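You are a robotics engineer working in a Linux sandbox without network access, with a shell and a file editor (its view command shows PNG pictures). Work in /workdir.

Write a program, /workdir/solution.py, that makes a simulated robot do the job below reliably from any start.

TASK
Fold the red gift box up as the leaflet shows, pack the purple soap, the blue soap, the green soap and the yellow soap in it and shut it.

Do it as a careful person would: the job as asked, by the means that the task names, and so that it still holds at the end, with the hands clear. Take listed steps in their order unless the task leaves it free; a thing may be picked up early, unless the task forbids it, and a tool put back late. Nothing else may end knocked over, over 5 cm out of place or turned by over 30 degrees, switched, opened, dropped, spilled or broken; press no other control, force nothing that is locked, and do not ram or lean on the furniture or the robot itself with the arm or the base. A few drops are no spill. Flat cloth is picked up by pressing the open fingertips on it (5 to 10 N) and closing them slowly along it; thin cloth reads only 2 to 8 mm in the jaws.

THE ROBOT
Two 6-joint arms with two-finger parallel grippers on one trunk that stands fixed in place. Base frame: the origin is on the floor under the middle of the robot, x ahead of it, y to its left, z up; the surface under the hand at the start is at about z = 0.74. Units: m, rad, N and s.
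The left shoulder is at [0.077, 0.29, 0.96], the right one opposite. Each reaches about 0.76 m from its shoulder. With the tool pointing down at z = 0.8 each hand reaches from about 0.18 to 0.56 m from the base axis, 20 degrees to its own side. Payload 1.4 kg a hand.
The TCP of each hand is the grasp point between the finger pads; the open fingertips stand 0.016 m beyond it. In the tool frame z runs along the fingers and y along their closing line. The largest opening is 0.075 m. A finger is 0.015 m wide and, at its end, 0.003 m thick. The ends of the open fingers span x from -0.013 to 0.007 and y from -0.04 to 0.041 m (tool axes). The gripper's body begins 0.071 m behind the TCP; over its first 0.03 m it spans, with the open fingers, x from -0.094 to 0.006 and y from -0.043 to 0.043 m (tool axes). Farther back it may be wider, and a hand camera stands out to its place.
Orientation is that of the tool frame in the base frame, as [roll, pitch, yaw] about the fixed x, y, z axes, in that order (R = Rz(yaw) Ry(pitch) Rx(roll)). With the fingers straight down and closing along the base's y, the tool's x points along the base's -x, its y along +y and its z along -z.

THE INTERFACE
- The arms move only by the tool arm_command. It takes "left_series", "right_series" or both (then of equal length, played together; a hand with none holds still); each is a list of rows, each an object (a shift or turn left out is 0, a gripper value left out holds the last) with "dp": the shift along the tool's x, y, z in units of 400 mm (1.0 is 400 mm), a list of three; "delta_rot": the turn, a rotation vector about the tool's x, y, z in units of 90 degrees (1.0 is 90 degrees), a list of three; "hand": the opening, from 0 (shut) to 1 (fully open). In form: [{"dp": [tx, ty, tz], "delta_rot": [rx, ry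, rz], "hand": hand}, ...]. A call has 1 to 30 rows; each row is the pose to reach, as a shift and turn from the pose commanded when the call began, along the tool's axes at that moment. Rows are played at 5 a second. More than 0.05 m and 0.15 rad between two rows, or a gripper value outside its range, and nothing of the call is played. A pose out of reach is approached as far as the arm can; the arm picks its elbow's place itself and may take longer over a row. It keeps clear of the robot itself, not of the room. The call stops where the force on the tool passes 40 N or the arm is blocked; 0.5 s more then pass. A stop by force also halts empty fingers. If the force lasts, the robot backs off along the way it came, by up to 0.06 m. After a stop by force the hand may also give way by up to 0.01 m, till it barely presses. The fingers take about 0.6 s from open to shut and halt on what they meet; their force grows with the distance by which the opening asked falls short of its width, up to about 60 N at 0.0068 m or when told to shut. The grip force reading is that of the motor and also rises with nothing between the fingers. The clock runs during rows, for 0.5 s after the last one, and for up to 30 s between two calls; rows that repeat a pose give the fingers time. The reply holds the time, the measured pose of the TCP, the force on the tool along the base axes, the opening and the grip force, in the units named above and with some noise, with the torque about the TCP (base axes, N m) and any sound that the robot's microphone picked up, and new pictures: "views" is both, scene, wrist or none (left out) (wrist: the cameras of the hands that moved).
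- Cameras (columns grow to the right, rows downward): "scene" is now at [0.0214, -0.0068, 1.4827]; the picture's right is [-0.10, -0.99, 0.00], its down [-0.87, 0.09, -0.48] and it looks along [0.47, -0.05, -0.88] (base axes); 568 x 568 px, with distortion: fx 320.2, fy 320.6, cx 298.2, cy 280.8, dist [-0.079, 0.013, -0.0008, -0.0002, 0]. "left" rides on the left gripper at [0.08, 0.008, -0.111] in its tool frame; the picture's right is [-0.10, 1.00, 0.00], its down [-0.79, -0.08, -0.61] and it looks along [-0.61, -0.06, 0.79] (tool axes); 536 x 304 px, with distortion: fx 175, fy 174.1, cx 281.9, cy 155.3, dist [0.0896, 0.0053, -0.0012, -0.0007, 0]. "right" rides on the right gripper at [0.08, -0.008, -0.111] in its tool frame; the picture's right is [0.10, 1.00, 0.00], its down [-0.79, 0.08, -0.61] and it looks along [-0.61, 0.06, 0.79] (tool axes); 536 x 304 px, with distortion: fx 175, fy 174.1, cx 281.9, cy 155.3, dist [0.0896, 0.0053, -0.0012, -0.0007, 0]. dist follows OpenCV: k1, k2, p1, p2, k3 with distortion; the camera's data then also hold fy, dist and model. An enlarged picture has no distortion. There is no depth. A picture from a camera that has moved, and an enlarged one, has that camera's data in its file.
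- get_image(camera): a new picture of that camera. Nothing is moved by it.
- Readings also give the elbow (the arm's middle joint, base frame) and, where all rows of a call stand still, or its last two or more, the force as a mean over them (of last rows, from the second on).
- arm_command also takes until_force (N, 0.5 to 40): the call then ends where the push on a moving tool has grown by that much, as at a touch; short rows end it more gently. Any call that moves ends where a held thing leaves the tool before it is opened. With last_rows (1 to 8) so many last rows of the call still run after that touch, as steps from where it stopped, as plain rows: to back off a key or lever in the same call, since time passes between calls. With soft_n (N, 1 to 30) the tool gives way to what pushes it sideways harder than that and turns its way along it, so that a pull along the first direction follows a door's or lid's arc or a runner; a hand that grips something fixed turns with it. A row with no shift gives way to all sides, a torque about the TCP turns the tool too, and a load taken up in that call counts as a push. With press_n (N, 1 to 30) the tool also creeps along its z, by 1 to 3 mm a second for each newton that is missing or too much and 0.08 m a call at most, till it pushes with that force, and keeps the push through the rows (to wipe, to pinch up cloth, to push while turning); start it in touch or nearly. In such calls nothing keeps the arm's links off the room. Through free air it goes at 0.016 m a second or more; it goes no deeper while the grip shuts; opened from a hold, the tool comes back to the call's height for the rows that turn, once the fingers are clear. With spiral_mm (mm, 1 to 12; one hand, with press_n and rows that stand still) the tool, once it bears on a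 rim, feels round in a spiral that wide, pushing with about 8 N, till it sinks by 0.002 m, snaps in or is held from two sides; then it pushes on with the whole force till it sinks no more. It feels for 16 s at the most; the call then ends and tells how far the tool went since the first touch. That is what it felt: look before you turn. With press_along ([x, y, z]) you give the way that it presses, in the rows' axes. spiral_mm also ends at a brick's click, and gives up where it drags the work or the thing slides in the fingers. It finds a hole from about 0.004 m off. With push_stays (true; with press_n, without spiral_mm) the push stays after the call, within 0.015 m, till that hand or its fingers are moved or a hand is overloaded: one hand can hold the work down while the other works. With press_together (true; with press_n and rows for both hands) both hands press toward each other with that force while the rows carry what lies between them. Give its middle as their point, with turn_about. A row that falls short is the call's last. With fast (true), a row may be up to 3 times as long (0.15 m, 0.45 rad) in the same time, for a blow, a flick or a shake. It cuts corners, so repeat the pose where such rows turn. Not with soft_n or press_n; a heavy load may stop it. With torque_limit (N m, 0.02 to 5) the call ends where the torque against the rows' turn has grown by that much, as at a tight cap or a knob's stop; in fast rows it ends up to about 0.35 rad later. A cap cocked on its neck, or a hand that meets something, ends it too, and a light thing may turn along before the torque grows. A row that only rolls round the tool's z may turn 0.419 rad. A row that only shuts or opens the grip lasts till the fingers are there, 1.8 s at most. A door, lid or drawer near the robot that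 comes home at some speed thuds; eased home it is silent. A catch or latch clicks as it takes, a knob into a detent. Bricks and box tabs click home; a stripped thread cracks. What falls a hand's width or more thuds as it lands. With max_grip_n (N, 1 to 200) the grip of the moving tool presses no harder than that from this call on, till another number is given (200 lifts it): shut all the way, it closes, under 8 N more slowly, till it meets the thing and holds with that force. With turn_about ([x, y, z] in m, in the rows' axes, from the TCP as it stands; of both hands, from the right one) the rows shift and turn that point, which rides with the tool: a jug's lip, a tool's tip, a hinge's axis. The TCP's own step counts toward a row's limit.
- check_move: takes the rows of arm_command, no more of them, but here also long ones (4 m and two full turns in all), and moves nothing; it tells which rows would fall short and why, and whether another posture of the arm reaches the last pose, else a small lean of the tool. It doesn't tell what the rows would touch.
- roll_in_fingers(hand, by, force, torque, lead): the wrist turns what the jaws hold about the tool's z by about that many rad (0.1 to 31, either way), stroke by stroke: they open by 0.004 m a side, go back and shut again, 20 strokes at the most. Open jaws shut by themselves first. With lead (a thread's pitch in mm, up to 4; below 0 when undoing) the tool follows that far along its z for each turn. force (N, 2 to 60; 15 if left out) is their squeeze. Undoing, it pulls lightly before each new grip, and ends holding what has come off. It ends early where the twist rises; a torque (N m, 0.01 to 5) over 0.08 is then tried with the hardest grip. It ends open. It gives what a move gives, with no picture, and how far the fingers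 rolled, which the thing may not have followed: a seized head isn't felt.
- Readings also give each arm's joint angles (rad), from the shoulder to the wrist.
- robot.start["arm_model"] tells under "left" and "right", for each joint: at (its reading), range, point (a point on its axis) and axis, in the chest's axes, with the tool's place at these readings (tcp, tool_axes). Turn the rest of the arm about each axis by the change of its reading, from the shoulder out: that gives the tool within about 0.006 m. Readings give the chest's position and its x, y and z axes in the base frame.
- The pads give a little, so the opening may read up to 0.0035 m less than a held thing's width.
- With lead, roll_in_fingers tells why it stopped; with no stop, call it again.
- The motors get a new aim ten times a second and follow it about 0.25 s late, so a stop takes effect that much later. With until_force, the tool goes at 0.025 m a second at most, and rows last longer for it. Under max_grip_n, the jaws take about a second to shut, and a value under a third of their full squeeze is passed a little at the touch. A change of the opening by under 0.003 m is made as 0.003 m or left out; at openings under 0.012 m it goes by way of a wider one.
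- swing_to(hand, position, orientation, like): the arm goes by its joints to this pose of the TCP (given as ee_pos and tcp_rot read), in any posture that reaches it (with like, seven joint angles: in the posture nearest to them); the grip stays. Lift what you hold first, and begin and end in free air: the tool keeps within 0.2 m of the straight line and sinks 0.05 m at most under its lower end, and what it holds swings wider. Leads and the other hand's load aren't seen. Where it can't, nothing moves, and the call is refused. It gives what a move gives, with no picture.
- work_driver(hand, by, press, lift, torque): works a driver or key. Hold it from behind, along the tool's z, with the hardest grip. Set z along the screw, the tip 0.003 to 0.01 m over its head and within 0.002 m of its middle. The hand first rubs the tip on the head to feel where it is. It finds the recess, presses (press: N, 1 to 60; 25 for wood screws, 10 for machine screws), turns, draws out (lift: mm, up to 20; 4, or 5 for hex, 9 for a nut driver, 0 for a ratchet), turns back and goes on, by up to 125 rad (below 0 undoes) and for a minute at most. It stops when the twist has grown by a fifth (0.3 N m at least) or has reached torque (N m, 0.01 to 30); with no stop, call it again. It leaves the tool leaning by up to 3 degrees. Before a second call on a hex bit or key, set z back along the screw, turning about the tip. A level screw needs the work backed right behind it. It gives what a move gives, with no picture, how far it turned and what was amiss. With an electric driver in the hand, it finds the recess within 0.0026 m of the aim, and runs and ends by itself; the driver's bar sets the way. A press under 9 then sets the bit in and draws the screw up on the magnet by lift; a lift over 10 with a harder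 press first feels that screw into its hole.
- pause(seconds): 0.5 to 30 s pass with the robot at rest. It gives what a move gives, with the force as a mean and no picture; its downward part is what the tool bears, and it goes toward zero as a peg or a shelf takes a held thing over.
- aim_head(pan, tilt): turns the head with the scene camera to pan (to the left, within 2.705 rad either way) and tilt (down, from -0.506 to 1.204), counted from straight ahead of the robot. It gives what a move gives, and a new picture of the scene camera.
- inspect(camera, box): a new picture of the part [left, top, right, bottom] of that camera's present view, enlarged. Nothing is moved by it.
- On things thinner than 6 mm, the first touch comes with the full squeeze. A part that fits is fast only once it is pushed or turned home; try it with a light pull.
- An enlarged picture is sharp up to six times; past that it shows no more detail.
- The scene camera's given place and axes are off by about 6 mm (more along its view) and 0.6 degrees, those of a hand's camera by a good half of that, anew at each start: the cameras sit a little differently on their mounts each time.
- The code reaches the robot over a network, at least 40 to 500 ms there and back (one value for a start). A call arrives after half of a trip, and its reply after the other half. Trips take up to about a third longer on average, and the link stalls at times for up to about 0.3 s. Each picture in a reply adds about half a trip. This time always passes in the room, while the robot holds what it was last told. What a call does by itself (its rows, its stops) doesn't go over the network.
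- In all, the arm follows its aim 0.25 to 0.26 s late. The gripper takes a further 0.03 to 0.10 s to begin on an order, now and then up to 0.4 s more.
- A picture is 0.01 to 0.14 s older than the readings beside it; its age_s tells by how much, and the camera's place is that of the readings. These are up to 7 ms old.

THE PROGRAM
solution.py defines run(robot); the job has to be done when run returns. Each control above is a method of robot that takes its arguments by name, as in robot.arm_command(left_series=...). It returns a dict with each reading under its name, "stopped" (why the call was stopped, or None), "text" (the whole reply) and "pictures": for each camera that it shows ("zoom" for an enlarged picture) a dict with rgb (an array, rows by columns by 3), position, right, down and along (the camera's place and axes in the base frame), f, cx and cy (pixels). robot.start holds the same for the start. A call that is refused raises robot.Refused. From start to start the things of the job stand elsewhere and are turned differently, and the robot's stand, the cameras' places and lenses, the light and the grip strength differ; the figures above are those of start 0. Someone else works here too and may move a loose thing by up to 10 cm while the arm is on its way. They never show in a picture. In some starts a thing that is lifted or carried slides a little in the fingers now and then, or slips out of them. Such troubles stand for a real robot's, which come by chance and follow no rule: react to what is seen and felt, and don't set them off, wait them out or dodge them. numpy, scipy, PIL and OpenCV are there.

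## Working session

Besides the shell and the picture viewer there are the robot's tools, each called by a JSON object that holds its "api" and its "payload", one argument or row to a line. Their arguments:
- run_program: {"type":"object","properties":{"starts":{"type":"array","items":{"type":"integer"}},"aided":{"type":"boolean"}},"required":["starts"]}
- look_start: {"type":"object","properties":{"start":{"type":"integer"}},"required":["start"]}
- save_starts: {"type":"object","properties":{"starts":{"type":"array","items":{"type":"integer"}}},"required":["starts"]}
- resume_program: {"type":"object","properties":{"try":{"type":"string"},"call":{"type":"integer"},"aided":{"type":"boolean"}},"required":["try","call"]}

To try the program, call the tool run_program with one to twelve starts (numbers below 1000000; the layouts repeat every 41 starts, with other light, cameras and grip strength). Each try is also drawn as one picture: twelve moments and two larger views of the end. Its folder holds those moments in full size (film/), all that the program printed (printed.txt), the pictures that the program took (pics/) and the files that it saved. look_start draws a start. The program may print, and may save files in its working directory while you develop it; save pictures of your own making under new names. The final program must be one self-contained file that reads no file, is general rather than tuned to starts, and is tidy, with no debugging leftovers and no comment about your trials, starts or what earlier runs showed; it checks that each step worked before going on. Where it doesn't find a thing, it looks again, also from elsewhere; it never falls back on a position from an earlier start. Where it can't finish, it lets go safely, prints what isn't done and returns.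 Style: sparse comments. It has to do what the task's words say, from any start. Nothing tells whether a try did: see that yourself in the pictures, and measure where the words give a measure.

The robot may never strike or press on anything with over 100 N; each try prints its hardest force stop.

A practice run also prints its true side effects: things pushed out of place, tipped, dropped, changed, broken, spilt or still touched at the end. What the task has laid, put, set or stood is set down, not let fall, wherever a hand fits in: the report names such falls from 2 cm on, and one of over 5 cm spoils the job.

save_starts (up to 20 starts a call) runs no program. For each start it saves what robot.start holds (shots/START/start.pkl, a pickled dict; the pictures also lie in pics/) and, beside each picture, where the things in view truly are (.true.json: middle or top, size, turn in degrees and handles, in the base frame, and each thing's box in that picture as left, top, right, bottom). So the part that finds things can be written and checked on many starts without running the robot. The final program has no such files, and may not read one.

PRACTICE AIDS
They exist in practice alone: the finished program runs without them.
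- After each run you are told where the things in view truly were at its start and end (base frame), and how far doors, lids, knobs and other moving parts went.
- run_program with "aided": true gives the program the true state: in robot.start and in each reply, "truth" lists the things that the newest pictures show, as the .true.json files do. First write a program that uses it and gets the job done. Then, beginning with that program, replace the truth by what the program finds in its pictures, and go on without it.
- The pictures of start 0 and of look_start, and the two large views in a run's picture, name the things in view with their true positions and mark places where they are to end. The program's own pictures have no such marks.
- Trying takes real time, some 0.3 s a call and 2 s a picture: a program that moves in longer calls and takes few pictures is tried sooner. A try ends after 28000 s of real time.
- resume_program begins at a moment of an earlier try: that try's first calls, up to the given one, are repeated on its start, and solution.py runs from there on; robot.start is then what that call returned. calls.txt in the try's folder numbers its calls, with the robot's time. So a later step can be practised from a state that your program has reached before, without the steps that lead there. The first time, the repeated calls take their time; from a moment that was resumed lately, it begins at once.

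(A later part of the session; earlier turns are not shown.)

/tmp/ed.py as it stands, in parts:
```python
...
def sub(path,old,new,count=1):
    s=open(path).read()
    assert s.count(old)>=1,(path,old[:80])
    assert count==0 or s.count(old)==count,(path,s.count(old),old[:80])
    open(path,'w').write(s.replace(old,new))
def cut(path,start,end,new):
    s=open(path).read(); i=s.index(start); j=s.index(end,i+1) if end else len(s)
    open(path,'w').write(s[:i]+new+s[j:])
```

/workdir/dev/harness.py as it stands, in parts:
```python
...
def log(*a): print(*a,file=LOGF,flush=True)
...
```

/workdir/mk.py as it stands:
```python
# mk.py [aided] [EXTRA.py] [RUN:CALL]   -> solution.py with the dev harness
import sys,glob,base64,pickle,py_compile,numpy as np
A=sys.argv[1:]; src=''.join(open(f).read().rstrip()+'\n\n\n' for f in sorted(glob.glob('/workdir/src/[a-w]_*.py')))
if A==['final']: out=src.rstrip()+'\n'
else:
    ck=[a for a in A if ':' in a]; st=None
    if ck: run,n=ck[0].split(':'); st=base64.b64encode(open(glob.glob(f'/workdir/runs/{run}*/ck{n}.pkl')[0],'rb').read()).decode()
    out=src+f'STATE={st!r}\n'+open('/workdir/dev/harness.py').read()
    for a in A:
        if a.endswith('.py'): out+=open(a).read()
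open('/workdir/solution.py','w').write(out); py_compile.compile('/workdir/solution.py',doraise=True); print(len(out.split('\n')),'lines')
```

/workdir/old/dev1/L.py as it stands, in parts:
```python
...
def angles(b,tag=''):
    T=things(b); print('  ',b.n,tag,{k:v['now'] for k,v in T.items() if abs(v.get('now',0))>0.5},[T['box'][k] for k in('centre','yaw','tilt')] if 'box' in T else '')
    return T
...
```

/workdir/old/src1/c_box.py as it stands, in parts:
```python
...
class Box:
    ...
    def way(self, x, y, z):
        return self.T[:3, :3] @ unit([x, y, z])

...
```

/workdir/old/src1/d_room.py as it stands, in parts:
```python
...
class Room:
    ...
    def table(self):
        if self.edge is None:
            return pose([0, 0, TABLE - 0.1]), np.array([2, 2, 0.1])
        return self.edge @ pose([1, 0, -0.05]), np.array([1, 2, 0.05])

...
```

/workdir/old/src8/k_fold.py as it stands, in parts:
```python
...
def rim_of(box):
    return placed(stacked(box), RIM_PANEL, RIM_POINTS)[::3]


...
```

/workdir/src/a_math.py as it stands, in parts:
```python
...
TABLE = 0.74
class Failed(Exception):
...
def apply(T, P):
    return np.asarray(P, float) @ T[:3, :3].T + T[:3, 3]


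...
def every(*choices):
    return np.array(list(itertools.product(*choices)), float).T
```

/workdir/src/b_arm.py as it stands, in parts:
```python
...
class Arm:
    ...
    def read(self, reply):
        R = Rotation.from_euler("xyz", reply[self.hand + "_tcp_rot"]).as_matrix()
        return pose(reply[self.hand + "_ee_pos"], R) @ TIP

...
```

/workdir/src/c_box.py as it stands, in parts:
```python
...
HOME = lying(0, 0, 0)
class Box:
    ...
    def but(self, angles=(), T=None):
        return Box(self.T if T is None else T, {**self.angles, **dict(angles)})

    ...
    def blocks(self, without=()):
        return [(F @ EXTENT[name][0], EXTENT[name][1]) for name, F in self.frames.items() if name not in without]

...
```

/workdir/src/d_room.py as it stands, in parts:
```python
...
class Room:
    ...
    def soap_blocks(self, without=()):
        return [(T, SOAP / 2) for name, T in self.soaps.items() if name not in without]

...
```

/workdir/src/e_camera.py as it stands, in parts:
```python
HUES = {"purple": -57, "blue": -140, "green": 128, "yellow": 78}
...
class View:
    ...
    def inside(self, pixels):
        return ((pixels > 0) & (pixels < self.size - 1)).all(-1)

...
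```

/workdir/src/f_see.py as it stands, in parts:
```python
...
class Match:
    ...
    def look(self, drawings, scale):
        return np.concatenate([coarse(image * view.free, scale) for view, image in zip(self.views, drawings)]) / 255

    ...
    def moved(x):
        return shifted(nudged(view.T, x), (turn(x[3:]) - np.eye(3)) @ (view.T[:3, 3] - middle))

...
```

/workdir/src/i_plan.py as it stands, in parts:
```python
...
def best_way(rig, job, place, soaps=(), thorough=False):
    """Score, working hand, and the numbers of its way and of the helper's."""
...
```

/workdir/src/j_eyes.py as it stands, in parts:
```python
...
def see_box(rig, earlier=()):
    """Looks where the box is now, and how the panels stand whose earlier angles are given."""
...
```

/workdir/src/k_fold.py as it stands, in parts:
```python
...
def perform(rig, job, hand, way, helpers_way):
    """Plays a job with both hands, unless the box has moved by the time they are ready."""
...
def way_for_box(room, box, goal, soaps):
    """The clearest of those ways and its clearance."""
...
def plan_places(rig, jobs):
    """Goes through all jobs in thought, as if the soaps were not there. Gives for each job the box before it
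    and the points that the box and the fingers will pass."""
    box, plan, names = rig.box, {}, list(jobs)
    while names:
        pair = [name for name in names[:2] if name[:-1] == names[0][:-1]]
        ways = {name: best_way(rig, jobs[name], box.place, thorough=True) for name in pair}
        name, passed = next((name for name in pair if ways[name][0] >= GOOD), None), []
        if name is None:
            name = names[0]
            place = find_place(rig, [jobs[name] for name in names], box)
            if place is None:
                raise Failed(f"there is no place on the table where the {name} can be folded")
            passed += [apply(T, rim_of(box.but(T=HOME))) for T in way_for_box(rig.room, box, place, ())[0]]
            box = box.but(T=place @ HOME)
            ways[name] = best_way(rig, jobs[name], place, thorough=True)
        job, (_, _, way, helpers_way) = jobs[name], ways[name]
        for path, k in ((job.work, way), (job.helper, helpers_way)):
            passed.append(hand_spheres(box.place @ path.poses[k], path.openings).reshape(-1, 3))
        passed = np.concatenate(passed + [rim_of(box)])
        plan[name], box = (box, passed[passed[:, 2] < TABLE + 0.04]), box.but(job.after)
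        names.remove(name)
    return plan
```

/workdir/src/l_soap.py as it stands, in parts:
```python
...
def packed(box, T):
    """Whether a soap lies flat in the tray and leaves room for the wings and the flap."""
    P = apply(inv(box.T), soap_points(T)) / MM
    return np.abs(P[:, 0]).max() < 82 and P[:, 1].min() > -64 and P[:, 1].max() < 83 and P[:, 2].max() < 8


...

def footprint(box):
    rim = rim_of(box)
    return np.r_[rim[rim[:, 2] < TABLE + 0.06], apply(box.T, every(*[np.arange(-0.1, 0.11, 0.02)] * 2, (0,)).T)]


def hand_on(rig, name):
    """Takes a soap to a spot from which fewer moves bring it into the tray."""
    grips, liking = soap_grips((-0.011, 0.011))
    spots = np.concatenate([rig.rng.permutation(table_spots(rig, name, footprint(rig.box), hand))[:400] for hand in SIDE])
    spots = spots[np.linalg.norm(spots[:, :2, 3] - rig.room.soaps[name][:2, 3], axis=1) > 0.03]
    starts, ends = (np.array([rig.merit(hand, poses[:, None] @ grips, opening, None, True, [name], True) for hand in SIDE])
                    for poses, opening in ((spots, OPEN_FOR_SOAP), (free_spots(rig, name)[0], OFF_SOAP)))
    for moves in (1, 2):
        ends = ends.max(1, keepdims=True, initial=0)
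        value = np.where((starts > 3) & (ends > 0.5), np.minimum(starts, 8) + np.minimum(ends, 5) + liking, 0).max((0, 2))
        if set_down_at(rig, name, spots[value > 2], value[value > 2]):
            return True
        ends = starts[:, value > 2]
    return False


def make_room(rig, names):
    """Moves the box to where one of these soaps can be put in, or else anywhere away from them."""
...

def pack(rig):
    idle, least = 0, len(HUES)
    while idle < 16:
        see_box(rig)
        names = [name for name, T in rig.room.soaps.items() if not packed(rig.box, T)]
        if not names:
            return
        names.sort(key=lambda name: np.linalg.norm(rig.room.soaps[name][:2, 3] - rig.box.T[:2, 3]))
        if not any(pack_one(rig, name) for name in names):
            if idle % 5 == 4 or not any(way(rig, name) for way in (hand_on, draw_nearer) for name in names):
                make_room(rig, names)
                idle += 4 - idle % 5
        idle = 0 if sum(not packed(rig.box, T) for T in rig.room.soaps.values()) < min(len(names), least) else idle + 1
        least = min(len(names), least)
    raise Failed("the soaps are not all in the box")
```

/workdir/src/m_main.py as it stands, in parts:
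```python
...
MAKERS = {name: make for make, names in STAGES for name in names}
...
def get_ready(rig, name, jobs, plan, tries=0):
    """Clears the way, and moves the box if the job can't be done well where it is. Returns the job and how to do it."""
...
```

```bash
cd /workdir && cat src/c_box.py src/d_room.py && grep -n "def rim_of" -A12 src/*.py | head -30; cat dev/dry.py; cat dev/x_full.py
```

```text
# The blank in mm: x to its right side, y to the lid. Each panel has a parent, the middle of its crease,
# the way from there to its free edge, and an outline.
def mirrored(half):
    return half + [(-x, y) for x, y in half[::-1]]


PANELS = {
    "base": (None, (0, 0), (1, 0), mirrored([(91.5, -86.5), (91.5, 86.5)])),
    "front": ("base", (0, -86.5), (0, -1), mirrored([(91.5, -86.5), (91.5, -134.6)])),
    "rim": ("front", (0, -134.6), (0, -1), mirrored([(88.5, -134.6), (88.5, -141.4)])),
    "inner": ("rim", (0, -141.4), (0, -1),
              mirrored([(88.5, -141.4), (85.5, -186), (68, -186), (66, -189), (34, -189), (32, -186)])),
    "back": ("base", (0, 86.5), (0, 1), mirrored([(91.5, 86.5), (91.5, 134.5)])),
    "lid": ("back", (0, 134.5), (0, 1), mirrored([(87, 134.5), (87, 297.7)])),
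    "flap": ("lid", (0, 297.7), (0, 1), mirrored([(82, 297.7), (71, 336.5)]))}
for _mark, _s in (("+", 1), ("-", -1)):
    for _name, _parent, _crease, _way, _outline in (
            ("side", "base", (91.5, 0), (1, 0), [(91.5, -83.2), (139.7, -83.2), (139.7, 83.2), (91.5, 83.2)]),
            ("front ear", "side" + _mark, (116, -83.2), (0, -1),
             [(94.5, -83.2), (94.5, -141.7), (128, -141.7), (138, -121.5), (138, -83.2)]),
            ("back ear", "side" + _mark, (116, 83.2), (0, 1),
             [(94.5, 83.2), (94.5, 139.7), (128, 139.7), (138, 119.5), (138, 83.2)]),
            ("wing", "lid", (87, 216), (1, 0),
             [(87, 143), (96, 145.5), (106, 152), (116, 165), (127, 184), (127, 276), (87, 290)])):
        PANELS[_name + _mark] = (_parent, (_s * _crease[0], _crease[1]), (_s * _way[0], _way[1]),
                                 [(_s * x, y) for x, y in _outline])
HALF_CARD = 1.5 * MM
FLAT, OUTLINE, EXTENT = {}, {}, {}
for _name, (_parent, _crease, _way, _outline) in PANELS.items():
    FLAT[_name] = pose(MM * np.r_[_crease, 0], frame(UP, np.r_[_way, 0.0]))
    _P = apply(inv(FLAT[_name]), MM * np.c_[_outline, np.zeros(len(_outline))])
    OUTLINE[_name] = _P if np.cross(_P, np.roll(_P, -1, 0))[:, 2].sum() > 0 else _P[::-1]
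    EXTENT[_name] = pose((_P.max(0) + _P.min(0)) / 2), (_P.max(0) - _P.min(0)) / 2 + HALF_CARD * UP
CREASES = [name for name in PANELS if name != "base"]
JOINT = {name: inv(FLAT[PANELS[name][0]]) @ FLAT[name] for name in CREASES}


def hinge(degrees):
    c, s = np.cos(degrees * DEG), np.sin(degrees * DEG)
    return np.array([[c, 0, -s, 0], [0, 1, 0, 0], [s, 0, c, 0], [0, 0, 0, 1]])


def lying(x, y, yaw):
    return pose([x, y, TABLE + HALF_CARD], turn([0, 0, yaw]))


HOME = lying(0, 0, 0)


class Box:
    """The base's pose and each crease's angle in degrees."""

    def __init__(self, T, angles=None):
        self.T = T
        self.angles = dict(angles or dict.fromkeys(CREASES, 0.0))

    def but(self, angles=(), T=None):
        return Box(self.T if T is None else T, {**self.angles, **dict(angles)})

    @cached_property
    def frames(self):
        F = {"base": self.T}
        for name in CREASES:
            F[name] = F[PANELS[name][0]] @ JOINT[name] @ hinge(self.angles[name])
        return F

    def point(self, x, y, z):
        return apply(self.T, MM * np.array([x, y, z - 1.5]))

    def blocks(self, without=()):
        return [(F @ EXTENT[name][0], EXTENT[name][1]) for name, F in self.frames.items() if name not in without]

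    def corners(self):
        return np.concatenate([apply(F, OUTLINE[name]) for name, F in self.frames.items()])

    @property
    def place(self):
        """The move along the table that takes a box from HOME to here."""
        return self.T @ inv(HOME)

    @property
    def yaw(self):
        return np.arctan2(self.T[1, 0], self.T[0, 0])


SOAP = MM * np.array([68, 44, 21])
TOP = pose([0, 0, TABLE - 0.1]), np.array([2, 2, 0.1])
PLATE = pose([0.054, 0, 0.815]), np.array([0.114, 0.41, 0.042])
MOUNTS = [(pose([0.06, y, 0.9]), np.array([0.05, 0.05, 0.06])) for y in (-0.3, 0.3)]
ROBOT_BLOCKS = [PLATE, (pose([0, 0, 0.8]), np.array([0.045, 0.045, 0.75]))] + MOUNTS


def distances(P, blocks):
    """Signed distance of each point to the nearest block."""
    points = P.reshape(-1, 3).T
    near = np.ones(points.shape[1])
    for T, half in blocks:
        x, y, z = np.abs(T[:3, :3].T @ points - (T[:3, 3] @ T[:3, :3])[:, None]) - half[:, None]
        outside = np.sqrt(np.maximum(x, 0) ** 2 + np.maximum(y, 0) ** 2 + np.maximum(z, 0) ** 2)
        near = np.minimum(near, outside + np.minimum(np.maximum(np.maximum(x, y), z), 0))
    return near.reshape(P.shape[:-1])


def apart(P, radii, Q, others):
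    d = dot(P, P)[..., None] + dot(Q, Q)[..., None, :] - 2 * P @ np.swapaxes(Q, -1, -2)
    return (np.sqrt(np.maximum(d, 0)) - radii[:, None] - others).min((-1, -2))


def off_things(P, blocks, touching):
    """Room between a hand or arm and these blocks. With touching, the fingertips may meet them."""
    spare = distances(P, blocks) - RADII[:P.shape[-2]]
    spare[..., N_FINGERS:] -= 0.006
    if touching:
        spare[..., ENDS] = 1
    return spare.min(-1)


def off_itself(P):
    body = (distances(P[..., :-4, :], ROBOT_BLOCKS) - RADII[:-4] - 0.006).min(-1)
    return np.minimum(body, apart(P[..., :N_HAND, :], RADII[:N_HAND], P[..., -7:, :], RADII[-7:]) - 0.005)


def off_arm(P, other):
    return apart(P, RADII, other, RADII) - 0.008


class Room:
    """What the arms have to keep clear of. The edge's x axis points onto the table."""

    def __init__(self):
        self.edge, self.deep, self.ends = None, None, None
        self.fixtures, self.leaflet = [], []
        self.soaps = {}

    def depth(self, P):
        """How far these points are from falling off the table."""
        x, y, _ = np.moveaxis(apply(inv(self.edge), P), -1, 0)
        return np.minimum.reduce([x, self.deep - x, y - self.ends[0], self.ends[1] - y])

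    def soap_blocks(self, without=()):
        return [(T, SOAP / 2) for name, T in self.soaps.items() if name not in without]

    def off_fixtures(self, P):
        return (distances(P, self.fixtures) - RADII - 0.015).min(-1)

    def clearance(self, P, box=None, others=(), without=(), touching=False):
        things = [TOP] + (box.blocks(without) if box else []) + self.soap_blocks(without)
        return np.minimum.reduce([off_things(P, things, touching), self.off_fixtures(P), off_itself(P)]
                                 + [off_arm(P, other) for other in others])


def find_way(start, goal, spare, margin, rng):
    """A list of postures from start to goal between which nothing is in the way, or None."""
    margin = min(margin, spare(np.array([start, goal])).min() - 0.001)

    def free(a, b):
        steps = int(np.abs((b - a) * [1, 1, 0.7, 0.6, 0.5, 0.3]).max() / 0.02) + 2
        return (spare(np.linspace(a, b, steps)) > margin).all()

    low = np.maximum(np.minimum(start, goal) - 0.7, LOW + 0.1)
    high = np.minimum(np.maximum(start, goal) + 0.7, HIGH - 0.1)
    low[2], low[4], high[4] = max(low[2], 0.6), max(low[4], 0.35), min(high[4], 2.8)
    if free(start, goal):
        return [start, goal]
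    trees = [[[start]], [[goal]]]
    for attempt in range(500):
        mine, theirs = trees[attempt % 2], trees[1 - attempt % 2]
        aim = rng.uniform(low, high)
        way = min(mine, key=lambda w: np.linalg.norm(w[-1] - aim))
        aim = way[-1] + (aim - way[-1]) * min(1, rng.uniform(0.2, 0.8) / np.linalg.norm(aim - way[-1]))
        if not free(way[-1], aim):
            continue
        mine.append(way + [aim])
        back = min(theirs, key=lambda w: np.linalg.norm(w[-1] - aim))
        if free(aim, back[-1]):
            way = (way + [aim] + back[::-1])[::-1 if attempt % 2 else 1]
            short = way[:1]
            while len(way) > 1:
                way = way[next(i for i in range(len(way) - 1, 0, -1) if i == 1 or free(way[0], way[i])):]
                short.append(way[0])
            return short
    return None


def poses_along(arm, way, step):
    path = []
    for a, b in zip(way, way[1:]):
        poses = arm.at(np.linspace(a, b, 80))
        last = poses[0]
        for this, following in zip(poses, poses[1:]):
            d = gap(last, following)
            if np.linalg.norm(d[:3]) > step or np.linalg.norm(d[3:]) > 0.14:
                path.append(this)
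                last = this
        path.append(poses[-1])
    return path
src/f_see.py:24:def rim_of(box):
src/f_see.py-25-    return rim_faces(np.array(list(box.frames.values()))).mean(1)
src/f_see.py-26-
src/f_see.py-27-
src/f_see.py-28-def drawn(view, box, T=None):
src/f_see.py-29-    """Where a camera should see red: on the card's faces, but not on its cut edges."""
src/f_see.py-30-    T = view.T if T is None else T
src/f_see.py-31-    F, eye = np.array(list(box.frames.values())), T[:3, 3]
src/f_see.py-32-    faces = np.r_[rim_faces(F), apply(box.T, SLOTS)]
src/f_see.py-33-    pixels, canvas = view.project(faces, T), view.canvas()
src/f_see.py-34-    eyes = ((eye - F[:, :3, 3])[:, None] @ F[:, :3, :3])[:, 0]
src/f_see.py-35-    facing = dot(eyes[RIM_PANEL] - RIM_ENDS[:, 0], RIM_OUT) > 0
src/f_see.py-36-    for i, above in enumerate(eyes[:, 2] > 0):
# kinematic dry run of the whole program: python dev/dry.py STARTS...
exec(open('/workdir/dev/fake.py').read())
import time,traceback
short=lambda n:n.replace('front ear','fe').replace('back ear','be')
class Bot:
    class Refused(Exception): pass
    def __init__(s,n): s.start=start(n); s.r={k:v for k,v in s.start.items() if k!='pictures'}; s.rows=0; s.calls=0
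    def arm_command(s,**k):
        r=dict(s.r,stopped=None,text="click" if k.get("max_grip_n")==200 else "",heard=""); s.calls+=1
        for h in SIDE:
            S=k.get(h+'_series')
            if not S: continue
            assert 1<=len(S)<=30
            T0=pose(r[h+'_ee_pos'],Rotation.from_euler('xyz',r[h+'_tcp_rot']).as_matrix()); last=T0
            for row in S:
                T=T0@pose(np.array(row['dp'])*0.4,turn(np.array(row['delta_rot'])*np.pi/2)); d=gap(last,T); last=T
                assert np.linalg.norm(d[:3])<=0.05 and np.linalg.norm(d[3:])<=0.15,d
                if leeway(joints(h,T@TIP))<-4: OUT.append('REACH!')
            r[h+'_ee_pos']=T[:3,3]; r[h+'_tcp_rot']=Rotation.from_matrix(T[:3,:3]).as_euler('xyz'); w=S[-1]['hand']*JAWS; r[h+'_opening']=0.044 if abs(w-SHUT_ON_SOAP)<1e-6 and CARRY else w
        s.rows+=len(k.get('left_series') or k['right_series']); s.r=r; return r
CARRY=False; OUT=[]
def survey(rig):
    f=fake(N); rig.room=f.room; rig.box=f.box; rig.scene=view_of(rig,"scene",rig.robot.start["pictures"]["scene"]); rig.stand_aside()
def calibrate(rig,hand): pass
HUES=range(4)
def see_box(rig,names=()): rig.stand_aside()
def see_soaps(rig): pass
def box_still_there(rig): return True
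def soap_offset(rig,name,hand): return np.eye(4)
def edge_xy(rig,p): return '%.0f,%.0f'%tuple((apply(inv(rig.room.edge),p)[:2]-[0,apply(inv(rig.room.edge),LAY[N%41]['T'][:3,3])[1]])*1e3)
def wrap_(name,f):
    old=globals()[name]
    def g(*a,**k):
        global CARRY
        OUT.append(f(*a,**k)); CARRY=name=='carry'; return old(*a,**k)
    globals()[name]=g
import os; V=os.environ.get('V')
wrap_('perform',lambda rig,job,h,a,b:(short(list(job.after)[0])+h[0].upper()) if V else 'shut' if 'flap' in job.after and 'lid' in job.after else job.moving[0][0])
wrap_('tow_box',lambda rig,g:'tow[%s]'%edge_xy(rig,g[:3,3]) if V else 'T'); wrap_('drag_blank',lambda rig,g:'drag[%s]'%edge_xy(rig,g[:3,3]))
wrap_('carry',lambda rig,n,h,f,w,l,g:'%s%d%s%s'%('PK' if in_tray(rig.box,g) else 'p',n,h[0].upper(),'' if in_tray(rig.box,g) or not V else '(%s)'%edge_xy(rig,g[:3,3])))
wrap_('press',lambda rig,h,T,f,s=0,mu=0:'hook%s%.0f/%.0f'%(h[0].upper(),np.linalg.norm(s)*1e3,lean_of(T)) if mu else '')
Stroke.miss=lambda k:np.zeros(3); Stroke.bear=lambda k,h:0; Rig.where=lambda s,h:s.aim(h)
JOBS=nominal_jobs(); nominal_jobs=lambda:JOBS
_mk={}
for _n in list(MAKERS): MAKERS[_n]=lambda box,name,rng:JOBS[name]
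if __name__=='__main__':
  for N in map(int,sys.argv[1:]):
    OUT.clear(); t=time.time(); b=Bot(N); rig=Rig(b)
    try: do_the_job(rig); OUT.append('OK')
    except Failed as e: OUT.append('FAILED '+str(e))
    print(N,' '.join(filter(None,OUT)),'| %d %.0fs'%(b.calls,time.time()-t),flush=True)
    pickle.dump((rig.room,rig.box.T,rig.box.angles),open(f'/tmp/dry{N}.pkl','wb'))
WATCH=1
@hook('perform')
def _(old,s,job,h,a,b):
    roll='side+' in job.after and 'rim' in job.after; back='back' in job.after; lid=back and job.after['back']>60
    G.update(CHUNK=2 if lid or back or roll else 99,WATCH=3 if lid else 2 if back or roll else 1,ALSO=['front ear+','front ear-'] if roll else ['front','wing+','wing-','back ear+','back ear-'] if lid else []); old(s,job,h,a,b); G['CHUNK']=99
```

```bash
cd /workdir && cat > /tmp/e1.py <<'EOF'
import sys; sys.path.insert(0,'/workdir/dev')
from ed import *
cut('src/l_soap.py','def footprint(box):','def hand_on(','')
sub('src/c_box.py','''    @property
    def place(self):''','''    def footprint(self):
        """Points all over the card, where it is near the table."""
        P = np.concatenate([apply(T, every(*(np.linspace(-h, h, int(h / 0.008) + 2) for h in half[:2]), (0,)).T)
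                            for T, half in self.blocks()])
        return P[P[:, 2] < TABLE + 0.06]

    @property
    def place(self):''')
sub('src/l_soap.py','footprint(rig.box)','rig.box.footprint()')
sub('src/k_fold.py','passed += [apply(T, rim_of(box.but(T=HOME))) for T in way_for_box(rig.room, box, place, ())[0]]','passed += [box.but(T=T @ HOME).footprint() for T in way_for_box(rig.room, box, place, ())[0]]')
sub('src/k_fold.py','passed = np.concatenate(passed + [rim_of(box)])','passed = np.concatenate(passed + [box.footprint()])')
s=open('src/l_soap.py').read()
s=s[:s.index('def pack(rig):')]+'''def pack(rig):
    """Puts the soaps in one by one. Those out of reach are brought nearer; if that doesn't help, the box is moved."""
    for to_go in range(len(HUES), 0, -1):
        for attempt in range(14):
            see_box(rig)
            names = [name for name, T in rig.room.soaps.items() if not packed(rig.box, T)]
            if len(names) < to_go:
                break
            names.sort(key=lambda name: np.linalg.norm(rig.room.soaps[name][:2, 3] - rig.box.T[:2, 3]))
            ways = (pack_one,) if attempt % 5 == 4 else (pack_one, hand_on, draw_nearer)
            if not any(way(rig, name) for way in ways for name in names):
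                make_room(rig, names)
        else:
            raise Failed("the soaps are not all in the box")
'''
open('src/l_soap.py','w').write(s)
EOF
python /tmp/e1.py && cat dev/x_shut.py && cat dev/harness.py && cat dev/lg.sh
```

```text
def MAIN(s):
    look(s); jobs=nominal_jobs(); plan=plan_places(s,jobs); G['draw_nearer']=lambda *a:False
    for name in list(plan)[:-1]: fold(s,name,jobs,plan)
    get_ready(s,'shut',jobs,plan)
    try: pack(s)
    except Failed: brief('notall')
    if not folded(s.box,'shut'):
        job,way=get_ready(s,'shut',jobs,plan); earlier={n:s.box.angles[n] for n in job.after}; perform(s,job,*way); look(s,earlier)
import pickle,base64,time,traceback
np.set_printoptions(precision=3,suppress=True,linewidth=200)
NAMES={'right side':'side+','left side':'side-','right front ear':'front ear+','left front ear':'front ear-','right back ear':'back ear+','left back ear':'back ear-','front wall':'front','wall top':'rim','inner wall':'inner','back wall':'back','lid':'lid','right lid wing':'wing+','left lid wing':'wing-','lid flap':'flap'}
short=lambda n:n.replace('front ear','fe').replace('back ear','be')
LOGF=open('log.txt','w'); OBS=[]; BRIEF=[]; T_START=time.time()
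def log(*a): print(*a,file=LOGF,flush=True)
def brief(s): BRIEF.append(s); log('##',s)
G=globals()
def hook(name,owner=None):
    def deco(f):
        old=getattr(owner,name) if owner else G.get(name)
        g=lambda *a,**k:f(old,*a,**k)
        if owner: setattr(owner,name,g)
        else: G[name]=g
    return deco
Rig.n=0; Rig.watch=None; Rig.truth=None
@hook('call',Rig)
def _(old,s,name,**k):
    r=old(s,name,**k); s.n+=1
    more=[l for l in r['text'].split('\n') if not l.startswith(('left_','right_','chest','head pan','clock')) and 'joints allow' not in l and not l.startswith('stops so far')]
    if more and name=='arm_command':
        log('  !',s.n,' | '.join(more)[:260]); t=' '.join(more)
        BRIEF.append('!%d:'%s.n+('slip' if 'held thing' in t else 'reach' if 'out of reach' in t else 'stop' if r['stopped'] else t.replace('heard: ','')[:14]))
    if 'truth' in r and r.get('pictures'): s.truth=r['truth']
    return r
def true_box(s,prior):
    T={t['name'][13:] or 'box':t for t in s.truth if t['name'].startswith('red')}; A={NAMES[k]:v['now'] for k,v in T.items() if k in NAMES}; P=prior.T
    if 'box' in T: c=T['box']['centre']; P=lying(c[0],c[1],T['box']['yaw']*DEG)
    B=prior.but(A,P)
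    if 'back' not in A and 'lid' in T:
        c=T['lid']['centre']; l=B.angles['lid']*DEG; y=apply(inv(P),c)[1]-0.0865
        B=B.but({'back':(np.arctan2(c[2]-0.7415,y)-np.arctan2(0.0816*np.sin(l),0.048+0.0816*np.cos(l)))/DEG})
    return B,set(A),T.get('box',{}).get('tilt',0)
def true_soaps(s): return [pose(t['centre'],turn([0,0,t['yaw']*DEG])) for t in s.truth if t['name']=='soap']
def fmt(B,names): return ','.join('%.0f'%B.angles[n] for n in names)
def keep(s,tag,pic,**more):
    OBS.append(dict(tag=tag,n=s.n,pic={**{k:v for k,v in pic.items() if k!='rgb'},'png':cv2.imencode('.png',pic['rgb'][:,:,::-1])[1].tobytes()},truth=s.truth,balls=s.balls(),skew=s.skew,white=s.white,room=pickle.dumps(s.room.__dict__),
        prior=s.box and (s.box.T,s.box.angles),reply={k:v for k,v in s.reply.items() if k not in('pictures','truth')},arm={h:(s.arm[h].errors,s.arm[h].mount) for h in SIDE},**more))
TAG=['survey',()]
@hook('view_of')
def _(old,s,camera,picture=None):
    if picture is not None and camera!='scene': return old(s,camera,picture)
    picture=picture or picture_of(s,camera)
    keep(s,TAG[0],picture,camera=camera,names=TAG[1]); return old(s,camera,picture)
def picture_of(s,camera): return s.call('get_image',camera=camera)['pictures'][camera]
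def tagged(name,tag):
    @hook(name)
    def _(old,s,*a):
        was=TAG[:]; TAG[:]=tag,a[0] if a else ()
        try: return old(s,*a)
        finally: TAG[:]=was
for _a in(('see_box','box'),('see_soaps','soaps'),('box_still_there','still'),('soap_offset','hover'),('calibrate','cal')): tagged(*_a)
Rig.world=np.eye(4)
@hook('survey')
def _(old,s):
    old(s); r=s.room; f=inv(r.edge)@r.leaflet[0][0]
    if s.truth: s.world=s.box.T@inv(true_box(s,s.box)[0].T)
    log('survey edge %.0f %.1f deep %.0f ends %.0f %.0f leaflet %.0f %.0f'%(r.edge[:3,3]@r.edge[:3,0]*1e3,np.arctan2(r.edge[1,0],r.edge[0,0])/DEG,r.deep*1e3,r.ends[0]*1e3,r.ends[1]*1e3,f[0,3]*1e3-100,f[1,3]*1e3),'skew',(gap(np.eye(4),s.skew)*1e3).round(),'world',(gap(inv(s.world)@s.box.T,s.box.T)*1e3).round())
@hook('see_box')
def _(old,s,names=()):
    was=s.box; mf=[]; keepf=G['find_box']
    def fb(*a): r=keepf(*a); mf.append(round(float(r[1]),2)); return r
    G['find_box']=fb
    try: old(s,names)
    finally: G['find_box']=keepf
    B=s.box; d=gap(was.T,B.T); X,seen,tilt=true_box(s,B) if s.truth else (B,set(),0); e=gap(s.world@X.T,B.T)
    log('  box',s.n,edge_xy(s,B.T),'moved',(B.T[:3,:3].T@d[:3]*1e3).round()[:2],'%.1f'%(d[5]/DEG),'err',(e[:2]*1e3).round(),'%.1f'%(e[5]/DEG),mf,'tilt %s'%tilt if tilt else '',' '.join('%s %.0f%s'%(short(n),B.angles[n],'/%.0f'%X.angles[n] if n in seen else '') for n in CREASES if max(abs(B.angles[n]),abs(X.angles[n]))>1))
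    names=list(names)
    if names: BRIEF[-1]+='='+fmt(B,names[:3] if 'side' not in names[0] else names[:1])
    bad=[short(n)+'%.0f/%.0f'%(B.angles[n],X.angles[n]) for n in seen if abs(B.angles[n]-X.angles[n])>9]
    if bad: brief('VIS[%s]'%' '.join(bad))
@hook('see_soaps')
def _(old,s):
    was=dict(s.room.soaps); old(s); S=true_soaps(s) if s.truth else []
    for n,T in s.room.soaps.items():
        m=np.linalg.norm(gap(was[n],T)[:2]) if n in was else 1; U=min(S+[T@pose([1,0,0])],key=lambda U:np.linalg.norm((s.world@U)[:2,3]-T[:2,3])); e=gap(s.world@U,T)
        if m>0.006 or 0.006<np.linalg.norm(e[:3])<0.9: log('  soap',n,edge_xy(s,T),'moved %.0f'%(m*1e3),'err',(e[:3]*1e3).round(),'%.0f'%(wrap(e[5],np.pi)/DEG),[t['tilt'] for t in s.truth or [] if t['name']=='soap' and t['tilt']])
@hook('box_still_there')
def _(old,s):
    r=old(s)
    if not r: brief('boxmoved')
    return r
@hook('soap_offset')
def _(old,s,n,h):
    r=old(s,n,h); T=s.room.soaps[n]
    if r is None: brief('soapgone')
    else: d=gap(T,r@T); log('     offset',(T[:3,:3].T@d[:3]*1e3).round()[:2],'%.0f'%(d[5]/DEG))
    return r
CALS=[]
@hook('fit_camera')
def _(old,*a): r=old(*a); CALS.append(round(r[1]*1e3,1)); return r
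@hook('calibrate')
def _(old,s,h):
    CALS.clear(); old(s,h); a=s.arm[h]
    log('cal',h,len(a.views),(a.errors[:6]/DEG).round(1),(a.errors[6:9]*1e3).round(1),(a.errors[12:]*1e3).round(1),'res',*[round(1e3*np.linalg.norm((a.camera(r)@inv(a.mount)-v@inv(a.mount))[:3,3]),1) for r,v in a.views],'mf',*CALS)
    brief('cal%d'%len(a.views))
def state(s): return pickle.dumps({**{k:v for k,v in s.__dict__.items() if k not in('robot','reply','arm','room','box','truth','watch','job','plan','scene','last_look')},'scene':{k:s.scene.__dict__[k] for k in('T','f','centre','dist','size')},'arm':{h:s.arm[h].__dict__ for h in SIDE},'room':s.room.__dict__,'box':(s.box.T,s.box.angles)})
def checkpoint(s,tag):
    open(f'ck{s.n}.pkl','wb').write(state(s)); log('CK',s.n,tag,'t=%.0f clock=%.0f'%(time.time()-T_START,s.reply['clock'])); pickle.dump(OBS,open('obs.pkl','wb'))
def restore(s):
    d=pickle.loads(base64.b64decode(STATE))
    for h in SIDE: s.arm[h].__dict__.update(d['arm'][h])
    s.room.__dict__.update(d.pop('room')); s.box=Box(*d.pop('box')); d.pop('arm'); s.scene=View.__new__(View); s.scene.__dict__.update(d.pop('scene')); s.__dict__.update(d)
def where_in(s,h):
    B=s.box.T; W=inv(B)@s.where(h); return (W[:3,3]*1000+[0,0,1.5])
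RAW=[]
@hook('advance',Stroke)
def _(old,k,end):
    s=k.rig; job=s.job; W=k.work; R=s.box.T[:3,:3].T; i=lambda v:' '.join('%d'%round(x) for x in v)
    for e in [*range(k.done+CHUNK,end,CHUNK),end]:
        old(k,e); miss=k.miss(); j=e-1; mark=W.marks.get(e,''); t=''; B=None
        if k.helpers and AIDED and (WATCH==2 and mark not in('table','press') and k.loads[k.hand][j].any() or WATCH and (mark in('held','deepest','squeezed','latch','ajar') or W.grips.get(e)==200) or WATCH==3):
            s.truth=None; picture_of(s,'scene'); tr=s.truth or []; B,seen,tilt=true_box(s,s.box) if tr else (s.box,set(),0)
            if not set(job.moving)<=seen: picture_of(s,k.hand); s.truth=tr+[x for x in s.truth or [] if x['name'] not in {y['name'] for y in tr}]; B,seen,tilt=true_box(s,s.box)
            t='true %s d %s%s'%(','.join('%.0f'%B.angles[n] if n in seen else '?' for n in job.moving+[n for n in ALSO if n not in job.moving]),(R@(s.world@B.T-s.box.T)[:3,3]*1000).round()[:2],' tilt %s'%tilt if tilt else '')
        log('    ',s.n,j,mark,fmt(W.boxes[j],job.moving) if k.helpers else '',t,'w%.0f e[%s] L[%s] x[%s] F[%s] t%.0f'%(s.width(k.hand)*1e3,i(-R@miss*1000),i(R@k.loads[k.hand][j,:3]),i(R@k.extra),i(R@s.reply[k.hand+'_force']),s.trim[k.hand][2]*1e3),
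            *['| e[%s] F[%s] t%.0f'%(i(R@(s.where(o)-k.poses[o][j])[:3,3]*1000),i(R@s.reply[o+'_force']),s.trim[o][2]*1e3) for o in k.helpers])
Rig.job=None
@hook('perform')
def _(old,s,job,h,a,b):
    checkpoint(s,'before '+job.moving[0]); z=job.work.poses[a,len(job.work.boxes)//3]; p=job.helper.poses[b,9]
    log('  job',job.moving[0],h,'z',z[:3,2].round(2),'x',z[:3,0].round(1),'p',(z[:2,3]*1e3).round(),'| pin',(p[:2,3]*1e3).round(),p[:3,2].round(2),'from',fmt(s.box,job.moving))
    BRIEF.append(short('roll' if 'rim' in job.after and 'side+' in job.after else 'shut' if job.after.get('back',0)>60 else job.moving[0])+h[0].upper())
    s.job=job; old(s,job,h,a,b); s.job=None
def edge_xy(s,T): return '%.0f,%.0f,%.0f'%(*(apply(inv(s.room.edge),T[:3,3])[:2]*1e3),wrap(np.arctan2(T[1,0],T[0,0])-np.arctan2(s.room.edge[1,0],s.room.edge[0,0])-np.pi)/DEG)
for _name in('tow_box','drag_blank'):
    @hook(_name)
    def _(old,s,goal,_name=_name): checkpoint(s,_name); log('  ',_name,edge_xy(s,s.box.T),'->',edge_xy(s,goal)); BRIEF.append(_name[:3]); old(s,goal)
@hook('carry')
def _(old,s,n,h,f,w,l,g):
    checkpoint(s,'carry'); log('  carry',n,h,edge_xy(s,s.room.soaps[n]),'->',edge_xy(s,g),'leans %.0f %.0f tip %.0f'%(lean_of(f),lean_of(l),np.arccos(min(1,g[2,2]))/DEG)); old(s,n,h,f,w,l,g)
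    d=gap(g,s.room.soaps[n]); brief('%s%s(%.0f)'%('PK' if in_tray(s.box,g) else 'pk',h[0].upper(),np.linalg.norm(d[:2])*1e3)); log('     off',(g[:3,:3].T@d[:3]*1e3).round(),'%.0f'%(wrap(d[5],np.pi)/DEG))
@hook('press')
def _(old,s,h,T,f,shift=0*UP,mu=0.4):
    if shift.any(): log('  draw',h,(shift*1e3).round(),'lean %.0f'%lean_of(T)); return old(s,h,T,f,shift,mu)
    W=inv(s.box.T)@T; log('  press',h,(W[:3,3]*1e3).round(),'z',W[:3,2].round(2),'x',W[:3,0].round(2)); BRIEF.append('prs'); old(s,h,T,f)
    if AIDED: picture_of(s,'scene'); log('     true',fmt(true_box(s,s.box)[0],['front','rim','inner']))
@hook('draw_nearer')
def _(old,s,n):
    T=s.room.soaps[n]; r=old(s,n)
    if r: brief('draw(%.0f)'%(np.linalg.norm(gap(T,s.room.soaps[n])[:2])*1e3))
    return r
@hook('plan_places')
def _(old,s,jobs):
    if 1: s.plan=old(s,{n:j for n,j in jobs.items() if not folded(s.box,n)})
    log('plan',[(short(n),edge_xy(s,P.T)) for n,(P,_) in s.plan.items()]); return s.plan
def run(robot):
    if STATE:
        for h in(*SIDE,'scene'): robot.start.setdefault('pictures',{}).setdefault(h,dict(position=[0,0,0],right=[1,0,0],down=[0,1,0],along=[0,0,1],rgb=np.uint8(np.random.rand(8,8,3)*200)))
    G['AIDED']='truth' in robot.start; s=Rig(robot)
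    if STATE: restore(s); G['survey']=G['calibrate']=lambda *a:None
    try: MAIN(s); brief('DONE')
    except (Failed,robot.Refused) as e: brief('FAILED %s'%e); log(traceback.format_exc())
    except Exception: brief('ERROR '+traceback.format_exc()[-700:])
    if s.box: checkpoint(s,'end')
    if LOOK_AWAY:
        try: s.robot.aim_head(pan=2.6,tilt=-0.4)
        except Exception: pass
    print(' '.join(BRIEF),'| n=%d clock=%.0f t=%.0f'%(s.n,s.reply['clock'],time.time()-T_START))
CHUNK=99; LOOK_AWAY=False; WATCH=1; ALSO=[]; MAIN=lambda s:do_the_job(s)
#!/bin/bash
# dev/lg.sh RUN FROM TO : condensed log between call numbers
awk -v a=$2 -v b=$3 '{n=0; if ($1 ~ /^[0-9]+$/) n=$1; else if ($1=="CK"||$1=="box"||$1=="!") n=$2; if (n>0) cur=n} cur>=a && cur<=b' /workdir/runs/$1*/log.txt | grep -v "^## VIS" | sed 's/ x\[0 0 0\]//; s/ L\[0 0 0\]//; s/ t=[0-9]* clock=[0-9]*//; s/^ *//; s/  */ /g; s/ t-\?[01]\b//g; s/ d \[ \?-\?[01]\. -\?[01]\.\]//; s/(the readings.*//; s/front [0-9/]* rim [0-9/]* inner [0-9/]* side+ [0-9/]* fe+ [89][0-9/]* //' | cut -c1-${4:-190}
```

```bash
cd /workdir && export OMP_NUM_THREADS=1 OPENBLAS_NUM_THREADS=1 && cat > dev/x_shut2.py <<'EOF'
def MAIN(s):
    look(s); n='shut'
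    job=MAKERS[n](s.box.but(T=HOME),n,s.rng); sc,*way=best_way(s,job,s.box.place,s.room.soap_blocks(s.inside()),True); log('score',sc)
    if not way[0]:
        jobs={n:job}; job,way=get_ready(s,n,jobs,plan_places(s,jobs))
    earlier={n:s.box.angles[n] for n in job.after}; perform(s,job,*way); look(s,earlier)
EOF
grep CK runs/082_start26/log.txt | tail -8; python mk.py dev/x_full.py dev/x_shut2.py 082_start26:709; (nohup python dev/dry.py 25 16 0 7 34 6 12 3 > /tmp/dry_a.txt 2>&1 &)
```

```text
CK 802 before back t=1855 clock=1536
CK 850 before back t=1932 clock=1591
CK 895 before back t=1998 clock=1645
CK 943 before back t=2065 clock=1700
CK 988 before back t=2131 clock=1753
CK 1036 before back t=2198 clock=1808
CK 1084 before back t=2267 clock=1863
CK 1132 end t=2339 clock=1920
2642 lines
```

{"api": "resume_program", "payload": {
  "try": "082_start26",
  "call": 709,
  "aided": true
}}

```text
start 26: the program ran to its end; ended at 1494 s after 64 calls; force stops 0; side effects: none; picture: runs/087_start26/film.png
truly, at the start (base frame, m): red gift box middle [0.345, 0.168, 0.741], turned 169.0 degrees; soap middle [0.288, 0.456, 0.75], turned -57.0 degrees; red gift box inside top [0.345, 0.166, 0.743], turned 169.0 degrees; soap middle [0.395, 0.471, 0.75], turned 144.0 degrees; soap middle [0.395, 0.575, 0.75], turned -58.0 degrees; soap middle [0.527, 0.494, 0.75], turned -169.0 degrees; red gift box back wall middle [0.325, 0.059, 0.741], turned to -0.0 degrees (shut 90.0, open 0.0); red gift box lid middle [0.305, -0.045, 0.741], turned to 0.0 degrees (shut 90.0, open 0.0); red gift box right back ear middle [0.211, 0.081, 0.741], turned to 0.0 degrees (shut 90.0, open 0.0); red gift box right lid wing middle [0.201, -0.028, 0.741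], turned to 0.0 degrees (shut 90.0, open 0.0); red gift box left lid wing middle [0.408, -0.068, 0.741], turned to 0.0 degrees (shut 90.0, open 0.0); red gift box lid flap middle [0.286, -0.144, 0.741], turned to 0.0 degrees (shut 90.0, open 0.0); red gift box right side middle [0.231, 0.189, 0.741], turned to 0.0 degrees (shut 90.0, open 0.0); red gift box left back ear middle [0.438, 0.038, 0.741], turned to 0.0 degrees (shut 90.0, open 0.0); red gift box left side middle [0.459, 0.146, 0.741], turned to 0.0 degrees (shut 90.0, open 0.0); red gift box front wall middle [0.366, 0.276, 0.741], turned to -0.0 degrees (shut 90.0, open 0.0)
truly, at the end (base frame, m): red gift box middle [0.408, 0.077, 0.741], turned 179.0 degrees; soap middle [0.366, 0.106, 0.753], turned -1.0 degrees; red gift box inside top [0.408, 0.076, 0.743], turned 179.0 degrees; soap middle [0.366, 0.042, 0.753], turned 179.0 degrees; soap middle [0.445, 0.04, 0.753], turned 2.0 degrees; soap middle [0.445, 0.105, 0.753], turned 179.0 degrees; red gift box wall top middle [0.409, 0.161, 0.79], turned to 79.2 degrees (shut 90.0, open 0.0); red gift box right front ear middle [0.347, 0.162, 0.765], turned to 89.6 degrees (shut 90.0, open 0.0); red gift box front wall middle [0.409, 0.164, 0.766], turned to 89.5 degrees (shut 90.0, open 0.0); red gift box inner wall middle [0.409, 0.157, 0.767], turned to 99.8 degrees (shut 90.0, open 0.0); red gift box lid flap middle [0.409, 0.153, 0.763], turned to 85.0 degrees (shut 90.0, open 0.0); red gift box right side middle [0.317, 0.079, 0.766], turned to 90.5 degrees (shut 90.0, open 0.0); red gift box right lid wing middle [0.322, 0.074, 0.768], turned to 93.1 degrees (shut 90.0, open 0.0); red gift box lid middle [0.408, 0.07, 0.786], turned to 94.7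 degrees (shut 90.0, open 0.0); red gift box left side middle [0.499, 0.076, 0.766], turned to 91.1 degrees (shut 90.0, open 0.0); red gift box left lid wing middle [0.494, 0.072, 0.768], turned to 91.3 degrees (shut 90.0, open 0.0)
truly, parts that move: red gift box back wall turns from 90 (shut) to 0 (open) degrees: -0 at the start, -0.7 to 90.5 on the way, 87.5 at the end; red gift box lid turns from 90 (shut) to 0 (open) degrees: 0 at the start, -0.1 to 94.8 on the way, 94.7 at the end; red gift box right back ear turns from 90 (shut) to 0 (open) degrees: 0 at the start, -77.5 to 172 on the way, 92 at the end; red gift box right lid wing turns from 90 (shut) to 0 (open) degrees: 0 at the start, -0.1 to 172 on the way, 93.1 at the end; red gift box left lid wing turns from 90 (shut) to 0 (open) degrees: 0 at the start, 0 to 172 on the way, 91.3 at the end; red gift box lid flap turns from 90 (shut) to 0 (open) degrees: 0 at the start, 0 to 130.1 on the way, 85 at the end; red gift box right side turns from 90 (shut) to 0 (open) degrees: 0 at the start, 0 to 160.8 on the way, 90.5 at the end; red gift box left back ear turns from 90 (shut) to 0 (open) degrees: 0 at the start, -77 to 172 on the way, 102.2 at the end
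shutR=88,96,86 DONE | n=773 clock=1493 t=1498
```

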